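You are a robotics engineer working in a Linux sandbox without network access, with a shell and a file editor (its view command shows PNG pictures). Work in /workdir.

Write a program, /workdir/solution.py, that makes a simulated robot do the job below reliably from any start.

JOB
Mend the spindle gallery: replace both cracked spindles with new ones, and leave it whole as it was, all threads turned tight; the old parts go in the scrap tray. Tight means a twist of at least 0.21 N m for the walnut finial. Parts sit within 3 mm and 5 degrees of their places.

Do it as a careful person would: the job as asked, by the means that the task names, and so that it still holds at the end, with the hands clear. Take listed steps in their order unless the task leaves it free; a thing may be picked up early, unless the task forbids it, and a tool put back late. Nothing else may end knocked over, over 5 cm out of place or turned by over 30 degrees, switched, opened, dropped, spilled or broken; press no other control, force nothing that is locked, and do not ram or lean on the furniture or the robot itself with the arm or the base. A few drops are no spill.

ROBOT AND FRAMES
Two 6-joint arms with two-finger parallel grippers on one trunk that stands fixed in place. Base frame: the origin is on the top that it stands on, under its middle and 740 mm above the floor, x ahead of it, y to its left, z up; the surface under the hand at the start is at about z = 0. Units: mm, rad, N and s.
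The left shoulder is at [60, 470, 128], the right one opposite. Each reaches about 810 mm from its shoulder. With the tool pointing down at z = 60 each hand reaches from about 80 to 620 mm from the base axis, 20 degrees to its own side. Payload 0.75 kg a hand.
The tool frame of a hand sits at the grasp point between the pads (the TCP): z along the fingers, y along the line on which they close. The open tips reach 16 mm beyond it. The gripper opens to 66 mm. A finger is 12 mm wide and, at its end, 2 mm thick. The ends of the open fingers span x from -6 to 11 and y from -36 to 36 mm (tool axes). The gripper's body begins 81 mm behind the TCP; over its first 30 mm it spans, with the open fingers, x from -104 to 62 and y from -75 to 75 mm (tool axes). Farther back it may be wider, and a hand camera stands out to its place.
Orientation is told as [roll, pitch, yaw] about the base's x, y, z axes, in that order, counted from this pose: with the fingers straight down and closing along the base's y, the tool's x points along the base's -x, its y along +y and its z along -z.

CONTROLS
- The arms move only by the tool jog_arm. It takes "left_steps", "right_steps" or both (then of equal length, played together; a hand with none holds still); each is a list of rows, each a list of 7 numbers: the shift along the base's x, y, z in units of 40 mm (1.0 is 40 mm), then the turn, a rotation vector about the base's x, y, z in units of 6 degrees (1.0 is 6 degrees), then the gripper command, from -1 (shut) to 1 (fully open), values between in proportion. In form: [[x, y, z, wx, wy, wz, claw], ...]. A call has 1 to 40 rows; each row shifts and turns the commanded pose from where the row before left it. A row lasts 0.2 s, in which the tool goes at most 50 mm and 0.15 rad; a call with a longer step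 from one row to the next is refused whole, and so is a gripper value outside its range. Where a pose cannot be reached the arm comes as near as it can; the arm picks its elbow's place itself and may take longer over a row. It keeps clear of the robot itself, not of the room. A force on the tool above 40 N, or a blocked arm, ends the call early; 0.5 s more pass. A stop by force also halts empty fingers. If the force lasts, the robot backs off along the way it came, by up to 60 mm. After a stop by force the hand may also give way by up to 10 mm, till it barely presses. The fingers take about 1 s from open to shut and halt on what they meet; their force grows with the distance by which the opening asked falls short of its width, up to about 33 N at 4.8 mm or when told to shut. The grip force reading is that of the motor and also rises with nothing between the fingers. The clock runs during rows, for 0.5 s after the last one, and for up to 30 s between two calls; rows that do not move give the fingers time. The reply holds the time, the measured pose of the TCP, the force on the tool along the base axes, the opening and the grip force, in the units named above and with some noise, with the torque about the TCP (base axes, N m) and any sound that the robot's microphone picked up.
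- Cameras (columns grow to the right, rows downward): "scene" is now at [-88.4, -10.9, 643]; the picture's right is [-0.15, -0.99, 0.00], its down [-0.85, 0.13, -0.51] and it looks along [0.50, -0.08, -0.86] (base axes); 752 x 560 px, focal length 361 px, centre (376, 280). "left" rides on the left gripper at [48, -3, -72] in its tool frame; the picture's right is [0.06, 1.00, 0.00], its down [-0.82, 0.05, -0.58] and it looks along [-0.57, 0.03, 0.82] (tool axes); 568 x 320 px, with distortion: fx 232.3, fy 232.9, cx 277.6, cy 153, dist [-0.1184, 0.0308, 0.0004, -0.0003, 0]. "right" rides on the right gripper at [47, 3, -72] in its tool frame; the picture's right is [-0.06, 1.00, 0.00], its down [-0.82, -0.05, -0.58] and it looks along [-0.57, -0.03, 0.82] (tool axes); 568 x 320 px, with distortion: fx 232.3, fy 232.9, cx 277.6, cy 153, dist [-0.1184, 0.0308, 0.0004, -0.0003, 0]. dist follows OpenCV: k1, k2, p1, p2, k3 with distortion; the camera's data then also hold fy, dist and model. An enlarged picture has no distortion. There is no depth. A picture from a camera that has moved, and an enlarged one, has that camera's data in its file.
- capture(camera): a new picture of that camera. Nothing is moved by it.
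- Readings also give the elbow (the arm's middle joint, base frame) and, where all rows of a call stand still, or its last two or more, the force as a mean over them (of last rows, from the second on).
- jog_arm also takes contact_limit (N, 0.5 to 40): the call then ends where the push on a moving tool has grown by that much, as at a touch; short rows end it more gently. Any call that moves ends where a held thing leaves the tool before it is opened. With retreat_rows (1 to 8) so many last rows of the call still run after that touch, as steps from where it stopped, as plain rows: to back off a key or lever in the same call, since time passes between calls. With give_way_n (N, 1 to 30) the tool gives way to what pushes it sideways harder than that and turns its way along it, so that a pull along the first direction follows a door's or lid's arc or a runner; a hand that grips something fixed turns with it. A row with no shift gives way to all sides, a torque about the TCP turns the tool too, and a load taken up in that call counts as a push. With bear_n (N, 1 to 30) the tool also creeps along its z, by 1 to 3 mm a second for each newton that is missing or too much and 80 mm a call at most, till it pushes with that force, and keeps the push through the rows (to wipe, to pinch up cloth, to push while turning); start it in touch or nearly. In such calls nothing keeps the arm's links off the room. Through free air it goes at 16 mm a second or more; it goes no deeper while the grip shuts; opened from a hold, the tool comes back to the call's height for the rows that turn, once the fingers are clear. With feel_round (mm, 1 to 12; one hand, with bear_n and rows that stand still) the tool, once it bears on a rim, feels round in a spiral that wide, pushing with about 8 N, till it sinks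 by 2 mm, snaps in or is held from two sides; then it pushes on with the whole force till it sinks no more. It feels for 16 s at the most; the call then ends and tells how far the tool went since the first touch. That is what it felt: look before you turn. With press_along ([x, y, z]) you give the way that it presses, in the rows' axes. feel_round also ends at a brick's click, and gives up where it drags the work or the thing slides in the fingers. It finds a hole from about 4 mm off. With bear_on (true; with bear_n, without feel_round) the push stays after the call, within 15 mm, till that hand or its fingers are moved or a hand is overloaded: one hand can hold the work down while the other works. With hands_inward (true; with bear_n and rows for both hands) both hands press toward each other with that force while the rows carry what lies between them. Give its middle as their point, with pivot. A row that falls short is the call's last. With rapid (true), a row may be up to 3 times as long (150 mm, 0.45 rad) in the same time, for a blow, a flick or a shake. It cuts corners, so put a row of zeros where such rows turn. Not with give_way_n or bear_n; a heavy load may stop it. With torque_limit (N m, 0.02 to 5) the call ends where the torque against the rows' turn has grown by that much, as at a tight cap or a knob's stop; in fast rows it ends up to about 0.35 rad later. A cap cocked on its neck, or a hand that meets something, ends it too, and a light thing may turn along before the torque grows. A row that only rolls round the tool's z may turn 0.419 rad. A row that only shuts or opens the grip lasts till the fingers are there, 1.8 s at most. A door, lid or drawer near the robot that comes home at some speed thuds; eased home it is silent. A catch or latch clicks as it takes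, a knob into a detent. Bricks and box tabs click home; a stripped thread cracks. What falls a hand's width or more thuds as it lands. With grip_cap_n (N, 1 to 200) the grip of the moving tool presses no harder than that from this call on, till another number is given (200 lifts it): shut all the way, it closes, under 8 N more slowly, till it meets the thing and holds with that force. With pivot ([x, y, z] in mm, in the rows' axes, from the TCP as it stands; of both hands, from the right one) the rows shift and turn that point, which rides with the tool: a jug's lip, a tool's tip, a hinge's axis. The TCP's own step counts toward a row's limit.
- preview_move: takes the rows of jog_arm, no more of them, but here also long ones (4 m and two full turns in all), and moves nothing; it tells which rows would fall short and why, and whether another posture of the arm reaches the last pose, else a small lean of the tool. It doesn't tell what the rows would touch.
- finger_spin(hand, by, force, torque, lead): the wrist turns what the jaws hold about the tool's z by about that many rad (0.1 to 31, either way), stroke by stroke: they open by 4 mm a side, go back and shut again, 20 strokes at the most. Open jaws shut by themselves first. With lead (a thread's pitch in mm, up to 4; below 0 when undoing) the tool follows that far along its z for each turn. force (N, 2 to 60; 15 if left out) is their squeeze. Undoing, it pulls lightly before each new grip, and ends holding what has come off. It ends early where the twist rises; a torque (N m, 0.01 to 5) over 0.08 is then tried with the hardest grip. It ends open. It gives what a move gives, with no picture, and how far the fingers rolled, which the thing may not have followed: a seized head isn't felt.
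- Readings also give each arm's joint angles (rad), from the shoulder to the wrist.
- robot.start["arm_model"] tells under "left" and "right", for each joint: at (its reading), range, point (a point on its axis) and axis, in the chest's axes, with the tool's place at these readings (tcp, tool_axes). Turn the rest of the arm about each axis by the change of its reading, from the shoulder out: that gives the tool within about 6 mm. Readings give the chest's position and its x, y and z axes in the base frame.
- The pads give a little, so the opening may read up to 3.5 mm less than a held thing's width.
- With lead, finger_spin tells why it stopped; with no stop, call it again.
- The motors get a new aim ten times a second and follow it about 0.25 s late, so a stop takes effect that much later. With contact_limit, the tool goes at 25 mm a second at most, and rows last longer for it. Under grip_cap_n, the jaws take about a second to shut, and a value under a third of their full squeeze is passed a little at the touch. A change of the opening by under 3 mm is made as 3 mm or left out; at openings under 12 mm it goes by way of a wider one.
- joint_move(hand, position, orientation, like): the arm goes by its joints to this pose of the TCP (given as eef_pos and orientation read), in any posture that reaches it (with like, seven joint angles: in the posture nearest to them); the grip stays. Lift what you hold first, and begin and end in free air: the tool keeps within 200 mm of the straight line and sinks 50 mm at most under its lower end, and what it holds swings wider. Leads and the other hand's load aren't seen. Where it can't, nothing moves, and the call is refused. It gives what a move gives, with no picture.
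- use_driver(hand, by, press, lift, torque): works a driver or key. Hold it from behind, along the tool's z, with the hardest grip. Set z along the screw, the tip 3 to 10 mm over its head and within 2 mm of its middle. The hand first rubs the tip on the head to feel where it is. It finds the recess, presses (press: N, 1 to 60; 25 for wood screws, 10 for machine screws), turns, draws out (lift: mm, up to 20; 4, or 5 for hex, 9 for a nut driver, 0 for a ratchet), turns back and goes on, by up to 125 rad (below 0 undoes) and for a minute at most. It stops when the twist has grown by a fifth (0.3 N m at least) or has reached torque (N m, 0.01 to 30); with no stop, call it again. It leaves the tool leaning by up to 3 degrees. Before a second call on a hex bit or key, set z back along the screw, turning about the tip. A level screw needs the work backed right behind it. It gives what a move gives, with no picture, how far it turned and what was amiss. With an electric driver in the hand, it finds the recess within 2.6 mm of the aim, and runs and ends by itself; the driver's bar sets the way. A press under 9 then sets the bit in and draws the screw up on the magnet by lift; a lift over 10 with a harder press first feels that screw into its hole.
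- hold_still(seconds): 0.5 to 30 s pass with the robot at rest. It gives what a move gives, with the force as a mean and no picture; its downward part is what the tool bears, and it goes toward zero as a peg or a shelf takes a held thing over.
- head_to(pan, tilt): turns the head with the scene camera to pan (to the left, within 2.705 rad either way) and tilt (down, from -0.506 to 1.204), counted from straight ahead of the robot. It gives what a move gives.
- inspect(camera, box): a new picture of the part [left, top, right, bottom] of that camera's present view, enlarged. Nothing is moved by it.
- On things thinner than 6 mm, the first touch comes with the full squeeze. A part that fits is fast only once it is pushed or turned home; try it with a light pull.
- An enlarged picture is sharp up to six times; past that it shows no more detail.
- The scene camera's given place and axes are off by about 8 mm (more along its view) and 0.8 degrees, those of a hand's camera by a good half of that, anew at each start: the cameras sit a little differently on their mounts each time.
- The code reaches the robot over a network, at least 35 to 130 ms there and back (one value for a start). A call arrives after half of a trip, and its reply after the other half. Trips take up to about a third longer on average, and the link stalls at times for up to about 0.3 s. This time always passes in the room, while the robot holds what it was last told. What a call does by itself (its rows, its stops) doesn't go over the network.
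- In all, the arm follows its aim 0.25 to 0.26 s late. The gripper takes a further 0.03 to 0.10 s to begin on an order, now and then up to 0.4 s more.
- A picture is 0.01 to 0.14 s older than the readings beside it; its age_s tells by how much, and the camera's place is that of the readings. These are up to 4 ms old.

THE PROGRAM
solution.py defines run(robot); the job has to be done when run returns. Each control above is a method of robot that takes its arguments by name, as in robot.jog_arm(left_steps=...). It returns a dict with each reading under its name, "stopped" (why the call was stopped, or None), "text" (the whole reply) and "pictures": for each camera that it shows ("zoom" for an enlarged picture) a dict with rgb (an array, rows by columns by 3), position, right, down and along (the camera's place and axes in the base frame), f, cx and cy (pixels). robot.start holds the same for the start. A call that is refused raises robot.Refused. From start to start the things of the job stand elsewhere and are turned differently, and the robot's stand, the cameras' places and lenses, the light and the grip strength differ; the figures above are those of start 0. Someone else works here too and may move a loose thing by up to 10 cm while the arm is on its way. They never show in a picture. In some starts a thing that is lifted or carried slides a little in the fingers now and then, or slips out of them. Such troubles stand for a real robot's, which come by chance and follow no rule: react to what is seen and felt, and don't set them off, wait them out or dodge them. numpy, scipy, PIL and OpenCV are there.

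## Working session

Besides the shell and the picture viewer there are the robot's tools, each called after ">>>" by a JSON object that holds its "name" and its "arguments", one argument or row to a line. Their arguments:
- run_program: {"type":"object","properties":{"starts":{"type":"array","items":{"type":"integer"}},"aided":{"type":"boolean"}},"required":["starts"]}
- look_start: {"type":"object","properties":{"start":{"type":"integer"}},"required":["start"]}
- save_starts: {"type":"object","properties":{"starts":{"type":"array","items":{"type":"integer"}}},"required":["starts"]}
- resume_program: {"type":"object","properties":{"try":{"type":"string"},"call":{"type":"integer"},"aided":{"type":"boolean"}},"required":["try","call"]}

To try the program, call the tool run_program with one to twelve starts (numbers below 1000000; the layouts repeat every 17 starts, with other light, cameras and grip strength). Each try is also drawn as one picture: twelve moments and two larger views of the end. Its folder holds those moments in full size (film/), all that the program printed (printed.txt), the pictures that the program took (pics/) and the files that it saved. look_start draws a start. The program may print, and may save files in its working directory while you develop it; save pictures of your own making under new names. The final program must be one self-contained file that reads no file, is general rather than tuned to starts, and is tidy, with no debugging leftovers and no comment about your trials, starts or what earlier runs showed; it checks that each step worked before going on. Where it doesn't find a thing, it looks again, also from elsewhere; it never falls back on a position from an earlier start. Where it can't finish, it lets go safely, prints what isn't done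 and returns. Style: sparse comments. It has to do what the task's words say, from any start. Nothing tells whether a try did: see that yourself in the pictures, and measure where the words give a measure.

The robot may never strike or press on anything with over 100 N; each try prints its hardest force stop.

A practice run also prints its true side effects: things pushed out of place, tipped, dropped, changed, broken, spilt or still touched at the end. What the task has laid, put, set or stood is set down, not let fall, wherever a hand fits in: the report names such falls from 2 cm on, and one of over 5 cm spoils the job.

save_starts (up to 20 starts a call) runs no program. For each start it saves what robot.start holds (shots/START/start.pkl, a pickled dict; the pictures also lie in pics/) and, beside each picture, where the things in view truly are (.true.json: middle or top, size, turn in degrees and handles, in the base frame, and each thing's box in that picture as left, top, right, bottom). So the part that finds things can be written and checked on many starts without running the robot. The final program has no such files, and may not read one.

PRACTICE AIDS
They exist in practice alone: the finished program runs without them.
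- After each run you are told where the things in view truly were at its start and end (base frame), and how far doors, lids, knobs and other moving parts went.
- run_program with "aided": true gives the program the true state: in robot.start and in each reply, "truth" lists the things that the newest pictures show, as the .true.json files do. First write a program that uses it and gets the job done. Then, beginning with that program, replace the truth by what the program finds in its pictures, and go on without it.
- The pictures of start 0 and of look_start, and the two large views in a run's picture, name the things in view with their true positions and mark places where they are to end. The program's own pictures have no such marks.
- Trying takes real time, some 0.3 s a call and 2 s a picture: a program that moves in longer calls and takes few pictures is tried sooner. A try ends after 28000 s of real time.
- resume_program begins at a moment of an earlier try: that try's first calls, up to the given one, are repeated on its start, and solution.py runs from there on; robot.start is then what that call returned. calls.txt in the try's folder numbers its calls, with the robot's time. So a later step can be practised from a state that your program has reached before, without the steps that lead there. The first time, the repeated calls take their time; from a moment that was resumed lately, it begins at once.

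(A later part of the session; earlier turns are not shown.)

```bash
cd /workdir && sed -n 520,1050p solution.py
```

```text
            gx, gy = (cv2.Sobel(self.planes, cv2.CV_32F, *o, scale=0.125) * scale for o in ((1, 0), (0, 1)))
            xx, xy, yy = (gx * gx).sum(2), (gx * gy).sum(2), (gy * gy).sum(2)
            size, angle = np.sqrt(xx + yy), 0.5 * np.arctan2(2 * xy, xx - yy)
            size = size ** 2 / (size ** 2 + 0.08 ** 2) * ~self.blind
            disc = cv2.getStructuringElement(cv2.MORPH_ELLIPSE, (2 * int(blur / 2) + 1,) * 2)
            self._relief[blur] = np.array([
                cv2.GaussianBlur(cv2.dilate((size * np.cos(angle - k * np.pi / 8) ** 12).astype(np.float32), disc),
                                 (0, 0), 0.6 * blur) for k in range(8)])
        return self._relief[blur]


def hidden(P, eye, things):
    out = np.zeros(len(P), bool)
    for thing in things:
        back = inv(thing.world)
        local, e = apply(back, P), apply(back, eye)
        for shape in thing.shapes:
            out |= shape.hides(local, e)
    return out


class Outline:
    """The visible edge points of some things in one view."""

    def __init__(self, view, things, blockers=(), spacing=5.0):
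        self.view, self.things = view, things
        eye = view.camera.at
        parts = [(np.zeros((0, 3)),) * 3 + (np.zeros(0, int),)]
        for k, thing in enumerate(things):
            e = apply(inv(thing.world), eye)
            for shape in thing.shapes:
                step = np.clip(spacing * np.linalg.norm(e - shape.c) / view.f[0], 1.0, 12)
                parts += [(P, D, N, np.full(len(P), k)) for P, D, N in shape.edges(e, step)]
        self.P, self.D, self.N, self.owner = (np.concatenate(a) for a in zip(*parts))
        W = self.placed(self.P)
        self.keep(view.sees(view.project(W)) & (apply(inv(view.camera.world), W)[:, 2] > 20))
        self.keep(~hidden(self.placed(self.P), eye, list(things) + [b for b in blockers if b not in things]))
        uv = view.project(self.placed(self.P))
        along = view.project(self.placed(self.P + 0.1 * self.D)) - uv
        self.normal = unit(along)[:, ::-1] * [1, -1]
        out = ((view.project(self.placed(self.P + 0.1 * self.N)) - uv) * self.normal).sum(1)
        self.normal[out < 0] *= -1

    def keep(self, mask):
        self.P, self.D, self.N, self.owner = self.P[mask], self.D[mask], self.N[mask], self.owner[mask]

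    def placed(self, P):
        W = np.zeros_like(P)
        for k, thing in enumerate(self.things):
            W[self.owner == k] = apply(thing.world, P[self.owner == k])
        return W

    def jacobian(self, free):
        """Change of each point's pixel place with the six small motions of each free node."""
        W = self.placed(self.P)
        uv = self.view.project(W)
        G = np.stack([(self.view.project(W + 0.01 * e) - uv) / 0.01 for e in np.eye(3)], -1)
        J = np.zeros((len(W), 2, 6 * len(free)))
        for i, node in enumerate(free):
            sign = np.array([node in t.chain() for t in self.things], float)[self.owner]
            sign = sign - (node in self.view.camera.chain())
            if sign.any():
                motion = np.concatenate([G, np.cross((W - node.at)[:, None], G)], 2)
                J[..., 6 * i:6 * i + 6] = motion @ node.basis() * sign[:, None, None]
        return uv, J

    def search(self, uv, reach):
        """Offset along the normal to the likeliest edge, and how clear that edge is."""
        if not len(uv):
            return np.zeros(0), np.zeros(0)
        s = np.arange(-np.ceil(2 * reach + 3), np.ceil(2 * reach + 3) + 0.1, 0.5)
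        line = uv[:, None] + s[:, None] * self.normal[:, None]
        side = self.normal[:, None, ::-1] * [1, -1]
        prof = sum(View.read(self.view.planes, line + k * side) for k in (-1.5, 0, 1.5)) / 3
        level = cv2.blur(np.ascontiguousarray(prof[..., 0]), (13, 1))[:, 1:-1] + 25
        raw = np.linalg.norm(prof[:, 2:] - prof[:, :-2], axis=2)
        g = raw / level * self.view.sees(line[:, 1:-1], 1)
        peak = (raw[:, 1:-1] > raw[:, :-2]) & (raw[:, 1:-1] >= raw[:, 2:])
        clear = g[:, 1:-1] ** 2 / (g[:, 1:-1] ** 2 + 0.06 ** 2) * peak
        k = (clear * np.exp(-0.5 * (s[2:-2] / (reach + 0.5)) ** 2)).argmax(1)
        n = np.arange(len(uv))
        a, b, c = raw[n, k], raw[n, k + 1], raw[n, k + 2]
        return s[k + 2] + 0.25 * np.clip((a - c) / np.minimum(a - 2 * b + c, -1e-6), -1, 1), clear[n, k]


class Fit:
    """Updates the belief so that the things' edges lie on the pictures' edges."""

    def __init__(self, belief, views, things, blockers=(), coarse=True):
        self.views, self.things, self.blockers, self.free = views, things, blockers, belief.nodes
        scale = np.sqrt(np.diag(belief.cov)) + 1e-9
        w, v = np.linalg.eigh(belief.cov / np.outer(scale, scale))
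        self.root = scale[:, None] * (v * np.sqrt(np.maximum(w, 0)))[:, w > 1e-9]
        self.z = np.zeros(self.root.shape[1])
        if coarse:
            self.seek()
        belief.cov = self.root @ np.linalg.inv(self.refine()) @ self.root.T
        self.surprise = float(np.linalg.norm(self.z))

    def outlines(self, spacing):
        return [Outline(v, self.things, self.blockers, spacing) for v in self.views]

    def step(self, dz):
        self.z = self.z + dz
        for node, d in zip(self.free, (self.root @ dz).reshape(-1, 6)):
            node.nudge(d)

    def seek(self):
        """Random search over those few directions of the belief that move the edges most."""
        rng = np.random.default_rng(0)
        axes = None
        for _ in range(7):
            lines = [(o,) + o.jacobian(self.free) for o in self.outlines(9.0) if len(o.P)]
            if not lines:
                return
            if axes is None:
                A = np.concatenate([J.reshape(-1, J.shape[2]) for _, _, J in lines]) @ self.root
                w, v = np.linalg.eigh(A.T @ A / len(A))
                axes = v[:, w >= min(0.1, w[-1])]
                cov = 1.2 * np.eye(axes.shape[1])
            Z = rng.multivariate_normal(np.zeros(len(cov)), cov, 700, method="eigh")
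            score, count, widest = 0.0, 0, 0.0
            for o, uv, J in lines:
                moves = np.einsum("pij,sj->spi", J @ (self.root @ axes), Z, optimize=True)
                width = np.sqrt(np.quantile(((moves * o.normal).sum(2) ** 2).mean(0), 0.65))
                widest = max(widest, width)
                maps = o.view.relief(2 ** int(np.clip(np.log2(0.4 * width + 1e-6) + 0.5, 0, 4)))
                k = np.round(np.arctan2(o.normal[:, 1], o.normal[:, 0]) * 8 / np.pi).astype(int) % 8
                q = uv + moves
                u, v = np.moveaxis(np.clip(q, 0, o.view.size - 1).round().astype(int), -1, 0)
                score, count = score + np.where(o.view.sees(q), maps[k, v, u], 0.15).sum(1), count + len(uv)
            if widest < 1.5:
                return
            best = Z[np.argsort(0.002 * ((Z + self.z @ axes) ** 2).sum(1) - score / count)[:35]]
            self.step(axes @ best[:12].mean(0))
            cov = 0.85 * np.atleast_2d(np.cov(best.T)) + 0.1 * cov

    def refine(self):
        for reach in (4.0, 2.5, 1.5, 1.0):
            lines = self.outlines(5.0)
            for _ in range(2):
                rows = []
                for o in lines:
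                    uv, J = o.jacobian(self.free)
                    rows.append(((J * o.normal[..., None]).sum(1) @ self.root, *o.search(uv, reach), o.owner, o.D))
                A, r, clear, self.owner, self.tangents = (np.concatenate(a) for a in zip(*rows))
                dz = 0 * self.z
                for _ in range(4):
                    w = clear / (1 + ((r - A @ dz) / (0.6 * reach)) ** 2) ** 2 / 1.5 ** 2
                    H = (A.T * w) @ A + np.eye(len(dz))
                    dz = np.linalg.solve(H, (A.T * w) @ r - self.z)
                self.step(dz)
        per_mm = np.concatenate([o.view.f[0] / np.linalg.norm(o.placed(o.P) - o.view.camera.at, axis=1) for o in lines])
        self.hits = (np.abs(r - A @ dz) < np.maximum(1.2, 0.55 * per_mm)) & (clear > 0.2)
        return H

    def support(self, *things):
        """Number of the things' edge points that were found, and their share of those expected."""
        mine = np.isin(self.owner, [self.things.index(t) for t in things or self.things])
        return int(self.hits[mine].sum()), float(self.hits[mine].sum() / max(1, mine.sum()))

    def agrees(self, *things, least=0.5):
        """Whether the pictures show as much of these things as they should: in all, and of the edges that run each way."""
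        mine = np.isin(self.owner, [self.things.index(t) for t in things])
        hits, ways = self.hits[mine], np.abs(self.tangents[mine]).argmax(1)
        return hits.sum() + 5 >= least * len(hits) and all(
            hits[ways == k].sum() + 2 >= (least - 0.15) * (ways == k).sum() for k in range(3))


def sweep(view, patch, tint, places, count=6):
    """The likeliest poses for a tinted four-cornered patch. Each place is a yaw, with centres and their slopes."""
    patch, grey, maps = np.array(patch, float), view.tint("grey"), view.relief(4)
    ring = (patch + 30 * np.sign(patch)) * [1, 1, 0]
    ring = np.linspace(ring, np.roll(ring, 1, 0), 4, endpoint=False).reshape(-1, 3)
    a, b = grid(np.linspace(0.1, 0.9, 5), np.linspace(0.2, 0.8, 3)).T
    inner = patch[0] + np.outer(a, patch[1] - patch[0]) + np.outer(b, patch[3] - patch[0])
    broad, found = cv2.blur(tint, (7, 7)), []

    def pixels(P):
        return view.project(c[:, None] + apply(pose(yaw=yaw), P) + slope[:, None, None] * P[:, :1] * UP)

    for yaw, c, slope in places:
        uv = view.project(c + UP * patch[:, 2].mean())
        keep = view.sees(uv) & (view.read(broad, uv) > 0.25)
        c, slope = c[keep], slope[keep]
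        inside = view.read(tint, pixels(inner)).mean(1)
        c, slope, inside = c[inside > 0.45], slope[inside > 0.45], inside[inside > 0.45]
        corners = pixels(patch)
        side = np.roll(corners, -1, 1) - corners
        q = corners[:, :, None] + side[:, :, None] * np.linspace(0.08, 0.92, 7)[:, None]
        k = np.round(np.arctan2(side[..., 0], -side[..., 1]) * 8 / np.pi).astype(int)[..., None] % 8
        u, v = np.moveaxis(np.clip(q, 0, view.size - 1).round().astype(int), -1, 0)
        edges = np.where(view.sees(q), maps[k, v, u], 0.25).mean(2)
        bare = view.read(grey, pixels(ring)).mean(1) + c[:, 2] / 30
        score = np.sqrt(inside) * (edges + 0.1).prod(1) ** 0.25 * (1 + ramp(bare, 0.2, 0.6))
        found += [(score[i], c[i], yaw, slope[i]) for i in np.argsort(-score)[:12]]
    best, top = [], max([f[0] for f in found], default=0)
    for score, c, yaw, slope in sorted(found, key=lambda f: -f[0]):
        if score > 0.7 * top and all(np.linalg.norm(c - T[:3, 3]) > 20 or abs(wrap(yaw - yaw_of(T))) > 0.3 for T in best):
            best.append(pose(c, turn(UP * yaw) @ turn([0, -np.arctan(slope), 0])))
    return best[:count]


# ---------------------------------------------------------------- maps of the bench top

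CELL, CORNER = 4.0, np.array([-100.0, -600.0])


def height_map(things):
    heights = np.zeros((300, 200), np.float32)
    bodies = [apply(t.world, shape.points()) for t in things for shape in t.shapes if not isinstance(shape, Mark)]
    for P in sorted(bodies, key=lambda P: P[:, 2].max()):
        cells = ((P[:, :2] - CORNER) / CELL).round().astype(np.int32)
        cv2.fillConvexPoly(heights, cv2.convexHull(cells), P[:, 2].max())
    return heights


def room_map(things, level):
    """The distance to the nearest thing that stands higher than this level."""
    return CELL * cv2.distanceTransform((height_map(things) < level).astype(np.uint8), cv2.DIST_L2, 5)


def on_map(values, P):
    return View.read(values, (P[..., :2] - CORNER) / CELL)


def resting(heights, centres, yaw, length):
    """Where, and at what slope, a rod comes to rest over each of these centres."""
    along, slopes = np.linspace(-0.47, 0.47, 19) * length, np.array(sorted(np.arange(-6, 7) / 10, key=abs))
    ground = on_map(heights, centres[:, None] + np.outer(along, heading(yaw)))
    z = np.array([(ground - slope * along).max(1) for slope in slopes])
    return centres + np.outer(z.min(0), UP), slopes[z.argmin(0)]


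# ---------------------------------------------------------------- arms

JOINTS = [0, 1, 3, 4, 5, 6]
OPEN_WIDTH, WRIST_REACH, INWARD_LIMIT, BACKWARD_LIMIT = 66.0, 594.0, 1.342, 0.4
STIFFNESS = np.array([100, 95, 250, 45, 45, 10.0])


class Hand(Node):
    """The true tool frame. Its parameters are the errors of the joint readings."""

    def __init__(self, arm):
        super().__init__(arm.side + " hand")
        self.arm, self.error = arm, np.zeros(6)

    def basis(self):
        return self.arm.forward(self.arm.q + self.error, True)[1]

    def nudge(self, d):
        self.error = self.error + d
        self.T = self.arm.forward(self.arm.q + self.error)


class Arm:
    """One arm. Its poses are true ones: the readings, plus joint errors that the cameras measure.

    Each joint trails its command by a sag, plus or minus a friction band according to the way it moves.
    """

    def __init__(self, robot, side, belief):
        self.robot, self.side, self.belief = robot, side, belief
        start = robot.start
        model, chest = start["arm_model"][side], np.array(start["chest position"], float)
        self.q0, self.limits = np.array(model["at"])[JOINTS], np.array(model["range"])[JOINTS]
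        self.limits[0, 1] = min(self.limits[0, 1], INWARD_LIMIT)
        self.points, self.axes = np.array(model["point"])[JOINTS] + chest, unit(np.array(model["axis"])[JOINTS])
        self.tool0 = pose(model["tcp"] + chest, Rotation.from_matrix(np.array(model["tool_axes"]).T).as_matrix())
        self.shoulder, self.spin = self.points[1], np.sign(self.axes[5] @ self.tool0[:3, 2])
        self.bias, self.friction = np.zeros(6), np.ones(6)
        self.doubt = np.tile(np.diag([0.005, 0.2]) ** 2, (6, 1, 1))
        self.claw, self.load = 1.0, 0.0
        self.hand, self.q = Hand(self), self.q0
        belief.loosen(self.hand, np.diag(np.array([1.0, 1.2, 1.5, 2.0, 2.0, 2.0]) * DEG) ** 2)
        self.take(start)
        self.command, self.adrift = self.aim(self.q), True
        self.lens = inv(self.read) @ camera_pose(start["pictures"][side])
        self.camera = Node(side + " camera", self.lens.copy(), parent=self.hand)
        belief.loosen(self.camera, spread(5, 0.45, 0.45))

    @property
    def error(self):
        return self.hand.error

    @property
    def twist(self):
        """The wrist's angle about the tool's z."""
        return self.spin * self.q[5]

    def forward(self, q, jacobian=False, links=6):
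        T, axes, points = np.eye(4), [], []
        for a, p, d in zip(self.axes[:links], self.points, q - self.q0):
            axes.append(T[:3, :3] @ a)
            points.append(apply(T, p))
            R = turn(a * d)
            T = T @ pose(p - R @ p, R)
        T = T @ self.tool0 if links == 6 else T
        if jacobian:
            return T, np.vstack([np.cross(axes, T[:3, 3] - points).T, np.transpose(axes)])
        return T

    def seed(self, T):
        """Joint angles near this pose, with the elbow up and the wrist unflipped."""
        d = T[:3, 3] - 200 * T[:3, 2] - self.shoulder
        azimuth = np.arctan2(d[1], d[0])
        x, y, z = T[:3, 2] @ turn(UP * azimuth)
        q = np.array([azimuth * self.axes[0, 2], 0.3, 1.2, 0, np.arctan2(-z, x), 0])
        F = self.forward(q, True)
        q[5] = F[1][3:, 5] @ rotvec(T[:3, :3] @ F[0][:3, :3].T)
        return q

    def inverse(self, T, q=None):
        q = self.seed(T) if q is None else q
        for _ in range(40):
            F, J = self.forward(q, True)
            e = np.r_[T[:3, 3] - F[:3, 3], 200 * rotvec(T[:3, :3] @ F[:3, :3].T)]
            if np.abs(e).max() < 0.005:
                break
            J[3:] *= 200
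            d = np.linalg.solve(J.T @ J + 4 * np.eye(6), J.T @ e)
            q = q + d * min(1, 0.4 / np.abs(d).max())
        return q

    def stretch(self, T):
        return np.linalg.norm(T[:3, 3] - 200 * T[:3, 2] - self.shoulder)

    def solve(self, T):
        """The joint readings for this pose, or None if it is out of reach."""
        if self.stretch(T) > WRIST_REACH:
            return None
        q = self.inverse(T)
        if np.linalg.norm(self.forward(q)[:3, 3] - T[:3, 3]) > 1:
            return None
        q = q - self.error
        q[5] = wrap(q[5])
        return q if self.margin(q) > 0.015 else None

    def spare(self, T):
        """By about how many mm a pose is within reach."""
        q = self.solve(T)
        return 0.0 if q is None else min(2 * (WRIST_REACH - self.stretch(T)), 400 * (self.margin(q) - 0.015))

    def margin(self, q):
        """How far the nearest joint is from a limit or from an awkward posture."""
        return min((q - self.limits[:, 0]).min(), (self.limits[:, 1] - q).min(), q[1] + 0.95, q[2] - 0.15, q[4] - 0.15)

    def azimuth(self, p):
        return np.arctan2(p[1] - self.shoulder[1], p[0] - self.shoulder[0])

    def parts(self, q=None, width=None):
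        """Point clouds of the hand's parts, the forearm and the upper arm."""
        q = (self.q if q is None else q) + self.error
        T = self.forward(q)
        elbow = self.forward(q, links=2)
        ends = [apply(T, [0, 0, -200]), apply(elbow, self.points[2]), self.shoulder + 0.0]
        ends[2] = 0.4 * ends[1] + 0.6 * ends[2]
        ball = 45 * np.vstack([np.eye(3), -np.eye(3)])
        links = [(np.linspace(a, b, 7)[:, None] + ball).reshape(-1, 3) for a, b in zip(ends, ends[1:])]
        return [apply(T, P) for P in hand_parts(round(self.width if width is None else width))] + links

    def take(self, reply):
        s = self.side
        R = Rotation.from_euler("xyz", reply[s + "_orientation"]).as_matrix() @ np.diag([-1.0, 1, -1])
        self.read = pose(reply[s + "_eef_pos"], R)
        q = self.inverse(self.read, np.array(reply[s + "_joint angles"])[JOINTS])
        moved = np.abs(q - self.q)
        self.belief.loosen(self.hand, np.diag(0.003 ** 2 * (moved + moved[1:3].sum()) + 0.0005 ** 2))
        self.q, self.width = q, reply[s + "_width"]
        self.force = np.array(reply.get(s + "_mean force", reply[s + "_force"]))
        self.torque = np.array(reply[s + "_torque"])
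        self.hand.T = self.forward(self.q + self.error)

    def lag(self, q):
        """Each joint's sag under gravity and its friction band, in rad, and the Jacobian."""
        T, J = self.forward(q, True)
        hand = np.cross(J[3:].T, 200 * T[:3, 2])[:, 2] / 100
        wrist = J[2] / 100 - hand
        camera = np.cross(J[3:].T, T[:3, 0])[:, 2]
        sag = [0, 5.4, 1.5, 0, 0, 0] * wrist + [0, 1.8, 0.3, 3, 1.8, 0] * hand + [0, 2.5, -2, -2, -2, 0] * camera
        band = np.array([1.7, 5.8 + 3.0 * abs(wrist[1] + 0.35 * hand[1]), 4.3, 1.8, 4.5, 1.2])
        return sag * 1e-3, band * 1e-3, J

    def aim(self, q, way=0.0, push=(0, 0, 0)):
        """The command under which the joints, moving that way, read q while the hand pushes with that force."""
        sag, band, J = self.lag(q)
        return self.forward(q + sag + way * band * self.friction + self.bias + J[:3].T @ (push + UP * self.load) / 1000 / STIFFNESS)

    def anchor(self):
        """Make the command exactly known again, in free air."""
        if self.adrift:
            self.command = self.aim(self.q)
            angles = Rotation.from_matrix(self.command[:3, :3] @ np.diag([-1.0, 1, -1])).as_euler("xyz")
            try:
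                self.take(self.robot.joint_move(hand=self.side, position=self.command[:3, 3].tolist(),
                                                orientation=angles.tolist(), like=np.insert(self.q, 2, 0).tolist()))
                self.adrift = False
            except self.robot.Refused:
                pass

    def rows_to(self, T):
        d, w = T[:3, 3] - self.command[:3, 3], rotvec(T[:3, :3] @ self.command[:3, :3].T)
        n = int(max(1, np.ceil(np.linalg.norm(d) / 48), np.ceil(np.linalg.norm(w) / 0.145)))
        self.command = T
        return [[*(d / n / 40), *(w / n / (6 * DEG)), self.claw]] * n

    def still(self, count):
        return [[0] * 6 + [self.claw]] * count

    def jog(self, rows, **options):
        """Gives the reason for a stop, or None."""
        for i in range(0, len(rows), 40):
            reply = self.robot.jog_arm(**{self.side + "_steps": rows[i:i + 40]}, **options)
            self.take(reply)
            stopped = reply["stopped"] or ("out of reach" if "out of reach" in reply["text"] else None)
            if stopped:
                self.command, self.adrift = self.aim(self.q), True
            if self.load and self.claw == -1 and self.width < 3:
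                raise Trouble(f"the {self.side} hand has lost its load")
            if stopped:
                break
        return stopped

    def play(self, path, push=(0, 0, 0), learn=True, **options):
        """Run through these joint readings, leading each joint by its friction; then let the friction go slack."""
        rows, last, way, before = [], self.q, np.zeros(6), self.q
        for q in path:
            going = (np.sign(q - last) == way) | (np.abs(q - last) > 0.0012)
            way, last = np.where(going, np.sign(q - last), way), np.where(going, q, last)
            rows += self.rows_to(self.aim(last, way, push))
        rows += self.still(3)
        rows += self.rows_to(self.aim(last, 0.0, push))
        stopped = self.jog(rows + self.still(1), **options)
        self.doubt += np.diag([0.0007, 0.01]) ** 2 + np.diag([0.003, 0.02]) ** 2 * np.abs(self.q - before).sum()
        if learn and not stopped:
            self.learn(last, way)
        return stopped

    def learn(self, q, way):
        """Correct each joint's offset and friction by how far it ended from q, moving that way."""
        band = self.lag(q)[1]
        for j in np.flatnonzero(way):
            h = np.array([1.0, way[j] * band[j]])
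            gain = self.doubt[j] @ h / (h @ self.doubt[j] @ h + 0.002 ** 2)
            bias, friction = np.array([self.bias[j], self.friction[j]]) + gain * (q[j] - self.q[j])
            self.bias[j], self.friction[j] = np.clip(bias, -0.03, 0.03), np.clip(friction, 0.4, 2.0)
            self.doubt[j] -= np.outer(gain, h @ self.doubt[j])

    def line(self, A, B, q, step, last_step):
        """Joint readings along a straight line, slowing down at its end."""
        d = B[:3, 3] - A[:3, 3]
        w = rotvec(B[:3, :3] @ A[:3, :3].T)
        length = max(np.linalg.norm(d), 300 * np.linalg.norm(w), 1e-6)
        left, size = [0.0], min(step, last_step)
        while left[-1] + 1.3 * size < length:
            left.append(left[-1] + size)
            size = min(step, size * 1.7)
        path = []
        for s in 1 - np.array(left[::-1]) / length:
            q = self.inverse(pose(A[:3, 3] + s * d, turn(s * w) @ A[:3, :3]), q + self.error) - self.error
            path.append(q)
        return path

    def move(self, *goals, step=12.0, **options):
        path, A = [self.q], self.hand.T
        for B in goals:
            path += self.line(A, B, path[-1], step, 2.0 if B is goals[-1] else step / 2)
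            A = B
        return self.play(path[1:], **options)

    def swing(self, *goals, **options):
        """Through these joint readings on straight lines in joint space."""
        path = [self.q]
        for q in goals:
            a = path[-1]
            n = max(1, int(np.ceil((np.abs(q - a) / [0.07, 0.07, 0.1, 0.11, 0.11, 0.12]).max())))
            s = np.arange(1, n + 1) / n if q is not goals[-1] else np.r_[np.arange(1, n) / n, 1 - 0.45 / n, 1 - 0.15 / n, 1]
            path += [a + k * (q - a) for k in s]
        return self.play(path[1:], **options)

    def home(self, T, tolerance=0.7, step=6.0):
        """Go to T, and correct by the readings till the hand is that near."""
        for _ in range(6):
            miss = self.hand.at - T[:3, 3]
            if np.hypot(*miss[:2]) < tolerance and abs(miss[2]) < 1.5 * tolerance + 0.3 and \
                    np.linalg.norm(rotvec(self.hand.T[:3, :3] @ T[:3, :3].T)) < 0.008 * tolerance + 0.002:
                break
            stopped = self.move(T, step=step)
            if stopped:
                raise Trouble(f"the {self.side} hand was stopped: {stopped}")

    def touch_down(self, depth):
        """Sink in short steps till something bears the hand. Tells whether that was within this depth."""
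        start = self.hand.T
        while start[2, 3] - self.hand.at[2] < depth:
            z = self.hand.at[2]
            if self.move(shifted(start, UP * (z - start[2, 3] - 4)), step=1.5, learn=False) or z - self.hand.at[2] < 0.9:
                return True
        return False

    def press(self, force):
        """Bear down with this force where the hand stands, through the joints' own softness."""
        goal, start = self.aim(self.q, 0.0, -UP * force), self.command
        d, w = goal[:3, 3] - start[:3, 3], rotvec(goal[:3, :3] @ start[:3, :3].T)
        rows = [self.rows_to(pose(start[:3, 3] + k * d, turn(k * w) @ start[:3, :3]))[0] for k in np.arange(1, 6) / 5]
        return self.jog(rows + self.still(1))

    def roll(self, angle, step=0.14, **options):
        """Turn about the tool's z."""
        n = int(np.ceil(abs(angle) / step))
        z = self.command[:3, 2]
        self.command = self.command @ pose(yaw=angle)
        return self.jog([[0, 0, 0, *(z * angle / n / (6 * DEG)), self.claw]] * n + self.still(2), **options)

    def grip(self, width, **options):
        """Ask for this opening; 0 shuts."""
        self.claw = float(np.clip(2 * width / OPEN_WIDTH - 1, -1, 1))
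        self.jog(self.still(2), **options)
        return self.width


# ---------------------------------------------------------------- the bench

class Bench:
    """What stands where, kept up to date by the cameras; and the arms' ways between those things."""

    def __init__(self, robot):
        self.robot, self.belief = robot, Belief()
        self.arms = self.left, self.right = [Arm(robot, side, self.belief) for side in ("left", "right")]
        self.head = Node("head")
```

```bash
cd /workdir && sed -n 1050,1640p solution.py
```

```text
        self.head = Node("head")
        self.eye = Node("scene camera", parent=self.head)
        self.belief.loosen(self.eye, spread(9, 0.9, 0.9))
        self.stand = Node("stand", shapes=STAND)
        self.base = Node("gallery", shapes=BASE)
        self.rail = Node("handrail", pose(UP * RAIL_SEAT), RAIL, self.base)
        self.finial = Node("finial", pose(UP * RAIL_TOP), FINIAL, self.base, "walnut")
        self.spindles = {x: Node("spindle", pose((x, 0, BASE_TOP - TENON)), SPINDLE, self.base) for x in SLOTS}
        self.holder, self.tray = Node("holder", shapes=HOLDER), Node("scrap tray", shapes=TRAY, colour="red")
        self.leaflet = Node("leaflet", shapes=LEAFLET, colour="pale")
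        self.parts = [self.rail, self.finial, *self.spindles.values()]
        self.placed, self.strays = [self.stand], []
        self.chosen, self.shunned = [], []
        self.badly_held = self.misfit = None

    def group(self, thing):
        """The thing with all that rides on it."""
        return [thing] + [p for p in self.parts if thing in p.chain()[1:]]

    def things(self):
        known = self.placed + [arm.hand for arm in self.arms]
        return self.placed + [p for p in self.parts if p.chain()[-1] in known and p not in self.placed]

    def forget(self, thing):
        self.placed, self.strays = ([t for t in things if t is not thing] for things in (self.placed, self.strays))

    def other(self, arm):
        return self.left if arm is self.right else self.right

    def held(self, arm):
        return [p for p in self.parts if p.parent is arm.hand]

    # ------------------------------------------------------------ seeing

    def view(self, arm=None, around=None, pic=None):
        """A picture from this hand's camera, or else the scene camera; enlarged around some points."""
        name, camera = (arm.side, arm.camera) if arm else ("scene", self.eye)
        if around is not None:
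            whole = arm.whole if arm else self.whole
            uv = whole.project(around)
            low, high = np.clip(uv.min(0), 0, whole.size), np.clip(uv.max(0), 0, whole.size)
            half = whole.size / 2 * np.clip(((high - low) / whole.size).max(), 1 / 6, 1)
            centre = np.clip((low + high) / 2, half, whole.size - half)
            box = [int(v) for v in np.r_[centre - half, centre + half].round()]
            pic = self.robot.inspect(camera=name, box=box)["pictures"]["zoom"]
            nominal = arm.read @ arm.lens if arm else self.head.T
            camera = Node("zoom", inv(nominal) @ camera_pose(pic), parent=camera)
        elif pic is None:
            pic = self.robot.capture(camera=name)["pictures"][name]
        view = View(pic, camera)
        if around is None and not arm:
            self.head.T, self.whole = camera_pose(pic), view
        for other in self.arms:
            if other is not arm:
                for P in other.parts():
                    view.cover_hull(P)
        for side in (1, -1) if arm else ():
            near, far = (view.project(apply(arm.hand.T, finger_corners(arm.width, side, n))) for n in (38, 60))
            out = unit(view.project(apply(arm.hand.T, [0, 60 * side, -10])) - view.project(apply(arm.hand.T, [0, 0, -10])))
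            down = unit(far[4] - near[3])
            view.cover(np.vstack([near[0] + 3000 * out + 600 * down, near[:4], far[4], far[4] + 3000 * down]))
        return view

    def fit(self, views, things, least=0.6, coarse=True):
        """Fit the things to the views; undo it, and give None, unless that share of their edges is found."""
        saved = self.belief.save()
        fit = Fit(self.belief, views, things, [t for t in self.things() if t is not self.stand], coarse)
        count, share = fit.support()
        if count >= 20 and share >= least:
            return fit
        self.belief.restore(saved)
        return None

    def find_fingers(self, arm, pic):
        """Measure where the hand's camera sits, from the fingertips in its picture."""
        arm.whole = View(pic, arm.camera)
        tips = Node("fingers", None, [Wire(finger_corners(arm.width, side)) for side in (1, -1)], arm.hand)
        return self.fit([arm.whole], [tips], 0.8)

    def best_fit(self, thing, views, poses, cov, least=0.6):
        """Try a loose thing in each of these poses, and keep the one that the views bear out best, if any."""
        start, old = self.belief.save(), thing.T
        best, best_score = None, 0.0
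        for T in poses:
            for _ in range(2):  # again from the place found, so that a poor guess does not bend the camera's pose
                thing.T = T
                self.belief.reset(thing, hinged(cov, -T[:3, :3] @ middle(thing)) if thing in self.parts else cov)
                fit = self.fit(views, self.group(thing), least)
                if not fit:
                    break
                found, uv, T = self.belief.save(), views[0].project(thing.at), thing.T
                self.belief.restore(start)
                T = pose(views[0].on_plane(uv, T[2, 3])[0], T[:3, :3])
            if fit:
                count, share = fit.support()
                whole = sum(len(Outline(view, self.group(thing)).P) for view in views)
                if count > 0.4 * whole and 2 * count - count / share > best_score:
                    best, best_score = found, 2 * count - count / share
                if count > 0.85 * whole and thing not in self.parts:
                    break
        self.belief.restore(start)
        thing.T = old
        if best:
            self.belief.restore(best)
        return best is not None

    # ------------------------------------------------------------ moving

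    def clearance(self, arm, q, width=None, ignore=(), other_arm=None):
        """Least distance of the arm, and of what it holds, from the bench and the things."""
        held = [top for part in self.held(arm) for top in self.group(part)]
        T = arm.forward(q + arm.error) @ inv(arm.hand.T)
        *parts, upper = [apply(T @ p.world, surface(p)) for p in held if p not in ignore] + arm.parts(q, width)
        P = np.vstack(parts + [upper])
        gap = P[:, 2].min() + (10 if ignore else 0)
        if other_arm is not None:
            gap = min(gap, cdist(P, other_arm).min() - 10)
        for thing in self.things():
            if thing not in held and thing not in ignore:
                near = P[:-len(upper)] if thing is self.stand else P[np.linalg.norm(P - thing.at, axis=1) < radius(thing) + min(gap, 60)]
                gap = min(gap, thing.distance(near).min(initial=np.inf))
        return min(gap, 60.0)

    def choose(self, arm, options, tool, width, ignore, rise=25.0, enough=10.0):
        """The first option whose tool pose is well within reach, has room and has not failed; else the next best."""
        best, best_score = None, 0.0
        for option in options:
            T = tool(*option)
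            q = arm.solve(T)
            spare = 0.0 if q is None or abs(q[5]) > 2.8 else min(arm.spare(T), arm.spare(shifted(T, UP * rise)))
            room = self.clearance(arm, q, width, ignore) if spare > max(4, 24 * best_score) else 0.0
            failed = any(np.linalg.norm(T[:3, 3] - S[:3, 3]) < 12 and np.trace(T[:3, :3].T @ S[:3, :3]) > 2.85 for S in self.shunned)
            score = min(room / enough, spare / 24, 1.0) * (0.5 if failed else 1.0)
            if room > 1 and score > best_score:
                best, best_score = option, score
            if best_score == 1:
                break
        if best is None:
            raise OutOfReach(f"the {arm.side} hand has no room or no reach there")
        self.chosen.append(tool(*best))
        return best

    def above(self, arm, T, height):
        """T raised by this height, leaning as much as the reach needs."""
        out = heading(arm.azimuth(T[:3, 3]))
        foot = ([(T @ part.T)[:3, 3] for part in self.held(arm)] + [T[:3, 3]])[0]
        for lean in np.arange(0, 40, 3) * DEG:
            for axis in (np.cross(out, UP), out, -out):
                high = shifted(about(foot, axis * lean) @ T, UP * height)
                if arm.spare(high) > 8:
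                    return high
        raise OutOfReach(f"the {arm.side} hand cannot get above {T[:3, 3].round()}")

    def lift(self, arm, height):
        steps = [shifted(arm.hand.T, UP * min(height, 28))]
        if height > 28:
            try:
                steps.append(self.above(arm, arm.hand.T, height))
            except OutOfReach:
                steps.append(shifted(arm.hand.T, UP * height))
        arm.move(*steps, step=3.0 if height < 50 else 6.0, learn=False)

    def route_gap(self, arm, route):
        """By how much a route through these joint readings keeps the wanted distance, or fails to."""
        path = np.vstack([np.linspace(a, b, int((np.abs(b - a) / [0.03, 0.03, 0.04, 0.08, 0.08, 0.12]).max()) + 2)
                          for a, b in zip(route, route[1:])])
        far = [np.abs(path - q) @ [400, 400, 300, 100, 150, 50] for q in (route[0], route[-1])]
        other = np.vstack(self.other(arm).parts())
        ends = [self.clearance(arm, q, other_arm=other) for q in (route[0], route[-1])]
        wanted = np.minimum(30, np.minimum(*(e - 2 + 0.15 * d for e, d in zip(ends, far))))
        worst = np.inf
        for i in np.random.default_rng(0).permutation(len(path)):
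            worst = min(worst, self.clearance(arm, path[i], other_arm=other) - wanted[i])
            if worst < -15:
                break
        return worst

    def travel(self, arm, T):
        """Take the hand to a pose in free air, over whatever is in the way."""
        goal = arm.solve(T)
        if goal is None:
            raise OutOfReach(f"the {arm.side} hand cannot reach {T[:3, 3].round()}")
        rng = np.random.default_rng(0)
        best, best_gap = None, -np.inf
        for n in range(60):
            route = [arm.q, goal]
            if n:
                rise = 0.12 * n if n < 4 else rng.uniform(0.05, 0.6)
                vias = [q + [0, -rise, 0.45 * rise, 0, 0, 0] + (n >= 4) * rng.normal(0, 0.12, 6) for q in route]
                for via, end in zip(vias, route):
                    backward = max(0.0, min(-BACKWARD_LIMIT, end[1]) - via[1])
                    via[[1, 2, 5]] = via[1] + backward, via[2] - backward, end[5]
                if min(arm.margin(q) for q in vias) < min(0, arm.margin(arm.q)):
                    continue
                route = [arm.q, *vias, goal]
            gap = self.route_gap(arm, route)
            if gap > best_gap:
                best, best_gap = route, gap
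            if gap >= 0:
                break
        if best_gap < -15:
            raise OutOfReach(f"the {arm.side} hand has no free way to {T[:3, 3].round()}")
        stopped = arm.swing(*best[1:])
        if stopped:
            raise (OutOfReach if "reach" in stopped else Trouble)(f"the {arm.side} arm was stopped on its way: {stopped}")
        arm.anchor()

    def park(self, *arms):
        for arm in arms:
            side = np.sign(arm.shoulder[1])
            T = tool_pose([320, 430 * side, 320], -0.2 * side)
            if np.linalg.norm(arm.hand.at - T[:3, 3]) > 30:
                self.travel(arm, T)


# ---------------------------------------------------------------- finding

LYING = pose(R=turn([0, np.pi / 2, 0]))
QUARTERS = np.array([(200, 250, 0), (200, -250, 0), (420, 150, 0), (420, -150, 0)], float)


class Finder(Bench):
    """Measuring things where they should be, and searching for them where they are not."""

    def __init__(self, robot):
        super().__init__(robot)
        self.first = self.plain = self.news = None
        self.bare = 0

    def overview(self):
        """A picture of the whole bench, with what has changed since the first one and what has been seen bare."""
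        self.plain = self.view()
        self.first = self.first or self.plain
        self.news = self.plain.changed(self.first)
        self.bare = np.maximum(self.bare, 255 * self.plain.tint("grey")).astype(np.uint8)

    def look(self, arm, thing, zoom=None, more=()):
        """Measure a thing, and what the hand holds, with the hand's camera."""
        views = [self.view(arm)] + ([] if zoom is None else [self.view(arm, zoom)]) + list(more)
        return self.measure(arm, thing, views)

    def measure(self, arm, thing, views):
        root, held = thing.chain()[-1], self.held(arm)
        things = [t for t in self.group(root) if t.shapes and t not in held] + held
        wanted = [thing] if thing is self.tray else self.group(thing)
        start, best, most = self.belief.save(), None, 0
        for slack in (0, 4, 9):
            if root in self.placed:
                self.belief.loosen(root, flat(0.3 + slack, 0.1 + slack / 2))
            if slack:
                self.belief.loosen(arm.hand, np.eye(6) * 0.006 ** 2)
                for part in things:
                    if isinstance(part.parent, Hand):
                        self.belief.loosen(part, in_fingers(part, slack, 1.2 * slack, 0.5))
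                    elif part.parent is self.tray:
                        self.belief.loosen(part, flat(slack, slack / 2))
            fit = self.fit(views, things, 0.5)
            if fit and fit.agrees(*wanted) and all(map(fit.agrees, held)) and fit.hits.sum() > 1.08 * most:
                best, most = self.belief.save(), fit.hits.sum()
                if fit.agrees(*wanted, least=0.75):
                    break
            self.belief.restore(start)
        self.belief.restore(best or start)
        return best is not None

    def find(self, arm, thing, zoom=None, more=()):
        if not self.look(arm, thing, zoom, more):
            raise Trouble(f"the {thing.name} is not where it was")

    def check_hold(self, arm, part, shift, tilt):
        """Measure how a part sits in the fingers, from the hand and from the side."""
        self.belief.loosen(part, in_fingers(part, shift, tilt, 0.5))
        self.find(arm, part, more=[self.view(around=self.surroundings(part))])

    def surroundings(self, part):
        return (apply(part.world, surface(part))[:, None] + grid((-25, 25), (-25, 25), [0.0])).reshape(-1, 3)

    def hover(self, P, height, swing=0.0, arms=None):
        """Bring a hand's camera to where it sees most of these points from that high. Gives the arm."""
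        target = P.mean(0)
        things = [t for t in self.things() if t.distance(target[None])[0] > 0 and t is not self.stand]

        def tool(arm, yaw, lean):
            T = tool_pose([0, 0, 0], yaw, lean)
            C = T @ arm.lens
            return shifted(T, target - C[:3, 3] + C[:3, 2] * height / C[2, 2])

        def unseen(option):
            C = tool(*option) @ option[0].lens
            uv = option[0].whole.pixel(apply(inv(C), P))
            return round(4 * (hidden(P, C[:3, 3], things) | ~option[0].whole.sees(uv, 25)).mean())

        def elbow_in_front(option):
            q = option[0].solve(tool(*option))
            return q is not None and q[1] > -BACKWARD_LIMIT
< truncated lines 296-308 >
        """Pictures of some points: from the scene camera, then from a hand on ever new sides."""
        self.park(*self.arms)
        yield self.view(around=P)
        for swing in (0.0, 1.5, -1.5):
            if arm := self.hover(P, 320, swing):
                yield self.view(arm)

    def may_be_new(self, P):
        """Whether the scene camera sees a change at these points since the work began, or cannot tell."""
        uv = self.plain.project(P)
        return (self.plain.read(self.news, uv) > 0.5) | ~self.plain.sees(uv) | hidden(P, self.eye.at, self.things()[1:])

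    def guesses(self, thing, view, centres):
        """Poses in which a view may show a thing that stands on the bench, or a part that has fallen."""
        yaws = yaw_of(thing.T) + np.arange(-90, 90, 180 if thing is self.finial else 4) * DEG
        tint = view.tint(thing.colour)
        if thing is self.leaflet:
            centres, yaws = grid(np.arange(380, 760, 8.0), np.arange(-250, 250, 8.0), [0.0]), np.arange(-135, -45, 3) * DEG
        if thing not in self.parts:
            top = (300, 32, RAIL_TOP) if self.rail.parent is thing else (300, 44, BASE_TOP)
            patch = {self.base: rectangle(*top), self.holder: rectangle(184, 96, HOLDER_TOP),
                     self.tray: rectangle(130, 190, 30), self.leaflet: LEAFLET_FACE}[thing]
            return sweep(view, patch, tint, [(yaw, centres, centres[:, 2]) for yaw in yaws])
        rests = {"handrail": [((300, 32, 18), pose()), ((300, 18, 32), rolled(self.rail, np.pi / 2))],
                 "spindle": [((96, 15, 9.5), LYING)], "finial": [((28, 28, 16.5), pose())]}[thing.name]
        heights, places = height_map([t for t in self.things() if t is not thing]), []
        centres = centres[view.sees(view.project(centres), -100)]
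        for yaw in yaws:
            c, slope = resting(heights, centres, yaw, rests[0][0][0] * (thing is not self.finial))
            keep = c[:, 2] < 150
            keep[keep] = self.may_be_new(c[keep] + 12 * UP)
            places.append((yaw, c[keep], slope[keep]))
        poses = [T @ on_bench(thing, rest) for size, rest in rests for T in sweep(view, rectangle(*size), tint, places, 8)]
        return [way for T in poses[:4] for way in self.ways_up(thing, T)] if thing is self.finial else poses

    def ways_up(self, part, T):
        """The poses of a part that look much like this one."""
        if part is self.finial:
            ways = [pose()] + [pose(yaw=a) @ LYING for a in turns(0, 45)]
            return [shifted(way, apply(T, middle(part))) @ pose(-middle(part)) for way in ways]
        return [T @ rolled(part, k * np.pi / 2) for k in range(4 if part is self.rail else 1)]

    def slack(self, thing):
        """How far a thing may be from a guess at its pose. A fallen part may lie on another one, or lean on it."""
        if thing not in self.parts:
            return flat(12, 4)
        return spread(8, 0, 15, 8) if thing is self.finial else spread(8, 6, 4, 8)

    def unexplained(self, view, thing):
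        return view.without([t for t in self.things() if thing not in t.chain() and t is not self.stand])

    def examine(self, part):
        """Look at a stray part from close by, and settle which way up it lies. Tells whether it is there."""
        arm = self.hover(apply(part.world, surface(part)), 270 if part is self.rail else 190)
        views = [self.unexplained(self.view(a, self.surroundings(part)), part) for a in [arm] * bool(arm) + [None]]
        found = self.best_fit(part, views, self.ways_up(part, part.T), self.slack(part) / 3)
        return found

    def still_there(self, thing, view):
        saved = self.belief.save()
        self.belief.loosen(thing, flat(4, 2))
        fit = self.fit([view], self.group(thing), 0.7 if thing is self.tray else 0.8)
        if fit and fit.agrees(thing):
            return True
        self.belief.restore(saved)
        return False

    def locate(self, thing):
        """Find a loose thing: where it was, else near there, else anywhere on the bench. Tells whether it did."""
        last, known, small = thing.T, thing in self.placed, thing in self.parts
        centres = grid(np.arange(20, 640, 5.0), np.arange(-470, 470, 5.0), [0.0])
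        centres = centres[np.min([np.linalg.norm(centres - arm.shoulder, axis=1) for arm in self.arms], axis=0) < 680]
        views = [] if small else [self.plain]
        if thing is not self.leaflet:
            square = grid((-170, 170), (-170, 170), [0.0])
            places = [thing.at * [1, 1, 0]] * (known or small) + list(QUARTERS)
            views = itertools.chain(views, *(self.views_of(p + square) for p in places))
        for view in views:
            thing.T = last
            if known and self.still_there(thing, view):
                return True
            if thing is self.tray:
                self.parts = [p for p in self.parts if p.parent is not thing]
            view = self.unexplained(view, thing)
            fallen = [shifted(last, -UP * h) for h in np.arange(0, last[2, 3] + 8, 15.0)] * (known or small)
            if self.best_fit(thing, [view], fallen + self.guesses(thing, view, centres), self.slack(thing)):
                self.forget(thing)
                self.placed = self.placed + [thing]
                if not small or self.examine(thing):
                    self.strays = self.strays + [thing] * small
                    return True
                self.forget(thing)
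                known = False
                centres = centres[np.linalg.norm((centres - apply(thing.T, middle(thing)))[:, :2], axis=1) > 25]
        thing.T = last
        return False


# ---------------------------------------------------------------- handling

WEIGHT = {"finial": 0.15, "handrail": 1.2, "spindle": 0.15, "gallery": 4.6}
OPENING = {"finial": 55, "handrail": 55, "spindle": 36}
PAD_MIDDLE, LOWEST_LEAN = 2.5, 36 * DEG


def grasp_at(p, yaw, lean=0.0, short=0.0):
    """The tool pose with the middle of the pads at p, or so much short of it."""
    return tool_pose(p, yaw, lean) @ pose([-PAD_MIDDLE, 0, -short])


def upright_at(in_hand, p, yaw):
    """The tool pose, with this yaw, that holds a round part upright at p."""
    back = inv(in_hand)
    return pose(p, yaw=yaw - tool_yaw(back)) @ back


def laid(part, in_hand):
    """The pose, over the origin, in which a part held that way is put down; and that in which it then rests."""
    tool = inv(in_hand)
    axis, lean = unit(np.cross(tool[:3, 2], -UP)), lean_of(tool)
    rest = np.pi / 2 * ((lean + 34 * DEG) // (np.pi / 2))
    down = np.clip(rest, lean - LOWEST_LEAN, lean + LOWEST_LEAN)
    return [on_bench(part, pose(R=turn(axis * angle))) for angle in (down, rest)]


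class Handler(Finder):
    """Taking, passing on and putting down."""

    def settle(self, arm, thing, goal, tolerance):
        """Correct the hand till the camera sees it at the pose that goal() gives."""
        for _ in range(3):
            self.find(arm, thing)
            miss = arm.hand.at - goal()[:3, 3]
            arm.home(goal(), tolerance)
            if np.linalg.norm(miss) < 3 * tolerance:
                break

    def reach_for(self, arm, thing, grasp, width, tolerance=1.0):
        """Come down on a thing from above; on a stray one along the fingers, which keeps it in the camera's view."""
        def start(height):
            return shifted(grasp(), -height * grasp()[:3, 2] * [1, 1, 0] * (thing in self.strays))

        self.park(self.other(arm))
        arm.grip(width)
        self.travel(arm, self.above(arm, start(100), 100))
        self.find(arm, thing)
        arm.home(self.above(arm, start(41), 41), 2.0, 12.0)
        self.find(arm, thing)
        arm.move(shifted(start(25), UP * 25), grasp(), step=5.0)
        self.settle(arm, thing, grasp, tolerance)

    def shut_on(self, arm, thing, size):
        width = arm.grip(0)
        if not size - 5 < width < size + 2:
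            arm.grip(size + 18)
            raise Trouble(f"the fingers closed to {width:.0f} mm at the {thing.name}")

    def take(self, arm, part, G, size):
        """Pick up a part; G is the tool's pose in the part's frame, size the part's width there."""
        self.reach_for(arm, part, lambda: part.world @ G, OPENING[part.name], 0.7)
        self.shut_on(arm, part, size)
        self.own(arm, part)
        self.lift(arm, 135 if part.name == "spindle" else 42)

    def own(self, arm, part):
        """From now on the part rides in this hand; a spindle counts its held end as its top."""
        root = part.chain()[-1]
        if root in self.placed:
            self.belief.loosen(root, flat(1, 0.5))
        part.attach(arm.hand)
        if part.name == "spindle" and inv(part.T)[2, 3] < 40:
            part.T = part.T @ rolled(part, np.pi)
        self.forget(part)
        self.badly_held = self.misfit = None
        self.belief.reset(part, in_fingers(part, 1.0, 1.5, 0.7 * (part is self.rail)))
        arm.load = WEIGHT[part.name]

    def let_go(self, arm, part, width, parent, T):
        arm.press(0)
        arm.grip(width)
        self.disown(arm, part, parent, T)

    def disown(self, arm, part, parent, T):
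        part.parent, part.T, arm.load = parent, T, 0.0
        self.belief.fix(part)
        if parent is None:
            self.placed = self.placed + [part]
        self.belief.loosen(part.chain()[-1], flat(1.5, 0.7 * (part is not self.finial or parent is not None)))

    # ------------------------------------------------------------ from hand to hand

    def meetings(self, giver, part, grasps):
        """Poses at which one hand can hold a part out to the other, each with the grasp that this one takes."""
        taker, mine = self.other(giver), inv(part.T)
        toward = unit(taker.shoulder - giver.shoulder)
        hand = apply(mine, np.vstack(hand_parts(round(giver.width))))
        ways = []
        for rank, G, size in grasps:
            apart = unit(mine[:3, 2] - G[:3, 2])
            if apart @ mine[:3, 2] > 0.5 and cdist(hand, apply(G, np.vstack(hand_parts(60)))).min() > 14:
                side = unit(np.cross(apart, mine[:3, 2] + 0.01 * mine[:3, 0]))
                R = np.array([toward, -UP, np.cross(UP, toward)]).T @ np.array([apart, np.cross(side, apart), side])
                for angle in turns(0, 20):
                    M = pose(R=turn(toward * angle) @ R) @ pose(-(mine[:3, 3] + G[:3, 3]) / 2)
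                    tools = np.array([M @ mine, M @ G])
                    if tools[:, 2, 2].max() < 0.1:
                        ways.append((rank + (tools[:, 2, 2] + 0.3 * tools[:, 2, 0]).sum() / 2, M, G, size))
        for _, M, G, size in sorted(ways, key=lambda way: way[0])[:150]:
            for z, x, y in grid((240, 290, 400, 500), (250, 200, 320), (-40, 20, -100)):
                T = shifted(M, (x, y, z))
                q = taker.solve(T @ G)
                if q is not None and abs(q[5]) < 2.8 and all(taker.spare(T @ G @ pose(-UP * d)) > 16 for d in (0, 80)):
                    yield T @ mine, G, size

    def hand_over(self, giver, part, grasps):
        taker = self.other(giver)
        self.park(taker)
        T, G, size = self.choose(giver, self.meetings(giver, part, grasps), lambda T, *_: T, giver.width, (), 0, 30)

        def grasp(short=0.0):
            return part.world @ G @ pose(-UP * short)

        self.travel(giver, T)
        self.check_hold(giver, part, 2, 3)
        taker.grip(60)
        self.travel(taker, grasp(80))
        self.look(taker, part)
        taker.move(grasp(30))
        self.look(taker, part)
        taker.move(grasp(), step=5)
        self.settle(taker, part, grasp, 1.5)
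        self.shut_on(taker, part, size)
        giver.load = 0.0
        self.own(taker, part)
        giver.grip(giver.width + 28)
        giver.move(giver.hand.T @ pose(-UP * 45), step=6)
        self.park(giver)

    # ------------------------------------------------------------ onto the bench

    def free_spots(self, arms, part, reserved):
        """Places for a part on bare bench top within reach of these arms, the best first."""
        things = [t for t in self.placed if t is not part] + list(reserved)
        low, tall = room_map(things, 3), room_map(things, 78)
        long = part is self.rail
        foot = grid(np.linspace(-150, 150, 21), (-16, 16), [0.0]) if long else np.zeros((0, 3))
        foot = np.vstack([foot, grid((-20, 20), (-40, 0, 40), [0.0])])
        body = grid(np.linspace(-95, 95, 5), np.linspace(-75, 75, 5), [0.0])
        centres = grid(np.arange(70, 520, 10.0), np.arange(-400, 400, 10.0), [0.0])
        out = (centres[:, None] - [arm.shoulder for arm in arms])[..., :2]
        reach = np.linalg.norm(out, axis=2)
        ok = ((reach > 260) & (reach < 410 + 100 * len(arms)) & (out[..., 0] > reach * np.cos(INWARD_LIMIT - 0.08))).all(1)
        centres, stretch = centres[ok], np.maximum(reach[ok] - 510, 0).sum(1)
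        found = []
        for yaw in np.arange(0, 180, 10 if long else 30) * DEG:
            P, Q = (centres[:, None] + apply(pose(yaw=yaw), points) for points in (foot, body))
            room = np.minimum(on_map(low, P).min(1), on_map(tall, Q).min(1) + 5)
            uv = self.plain.project(np.hstack([P, Q]))
            bare = (self.plain.read(self.bare, uv) / 255 * self.plain.sees(uv)).mean(1)
            cost = 0.3 * np.linalg.norm(centres - self.base.at, axis=1) + stretch - 6 * np.minimum(room, 45) - 600 * bare
            found += [(c, p, yaw) for c, p, r, g in zip(cost, centres, room, bare) if r > 14 and g > 0.6]
        return [pose(p, yaw=yaw) for _, p, yaw in sorted(found, key=lambda f: f[0])[:400]]

    def spot_for(self, arm, part, in_hand, user, reserved=()):
        """Where an arm can lay down a part that it holds that way, for the user arm to take up later."""
        down, rest = laid(part, in_hand)
        spots = [spot @ pose(yaw=k * np.pi) for spot in self.free_spots({arm, user}, part, reserved) for k in (0, 1)]
        if part is self.finial and tilt_of(rest) > 1:  # its top toward the arm, so that the next grasp can stand it up
            spots = [spot for spot in spots if (spot @ rest)[:3, 2] @ heading(user.azimuth(spot[:3, 3])) < -0.6]
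        return self.choose(arm, [(spot,) for spot in spots], lambda spot: spot @ down @ inv(in_hand), 55, [part], 25, 15)[0]

    def put_aside(self, arm, part, user, reserved=()):
        self.park(self.other(arm))
        spot = self.spot_for(arm, part, part.T, user, reserved)
        self.travel(arm, self.above(arm, spot @ laid(part, part.T)[0] @ inv(part.T), 40))
        self.belief.loosen(part, in_fingers(part, 2, 2))
        self.find(arm, part)
        down, rest = laid(part, part.T)
        arm.home(shifted(spot @ down @ inv(part.T), UP * 18), 1.5)
        touched = arm.touch_down(35)
        if not touched or apply(part.world, surface(part))[:, 2].min() > 14:
            raise Trouble(f"the {part.name} does not come down on the bench")
        spot = part.world @ inv(down)
```

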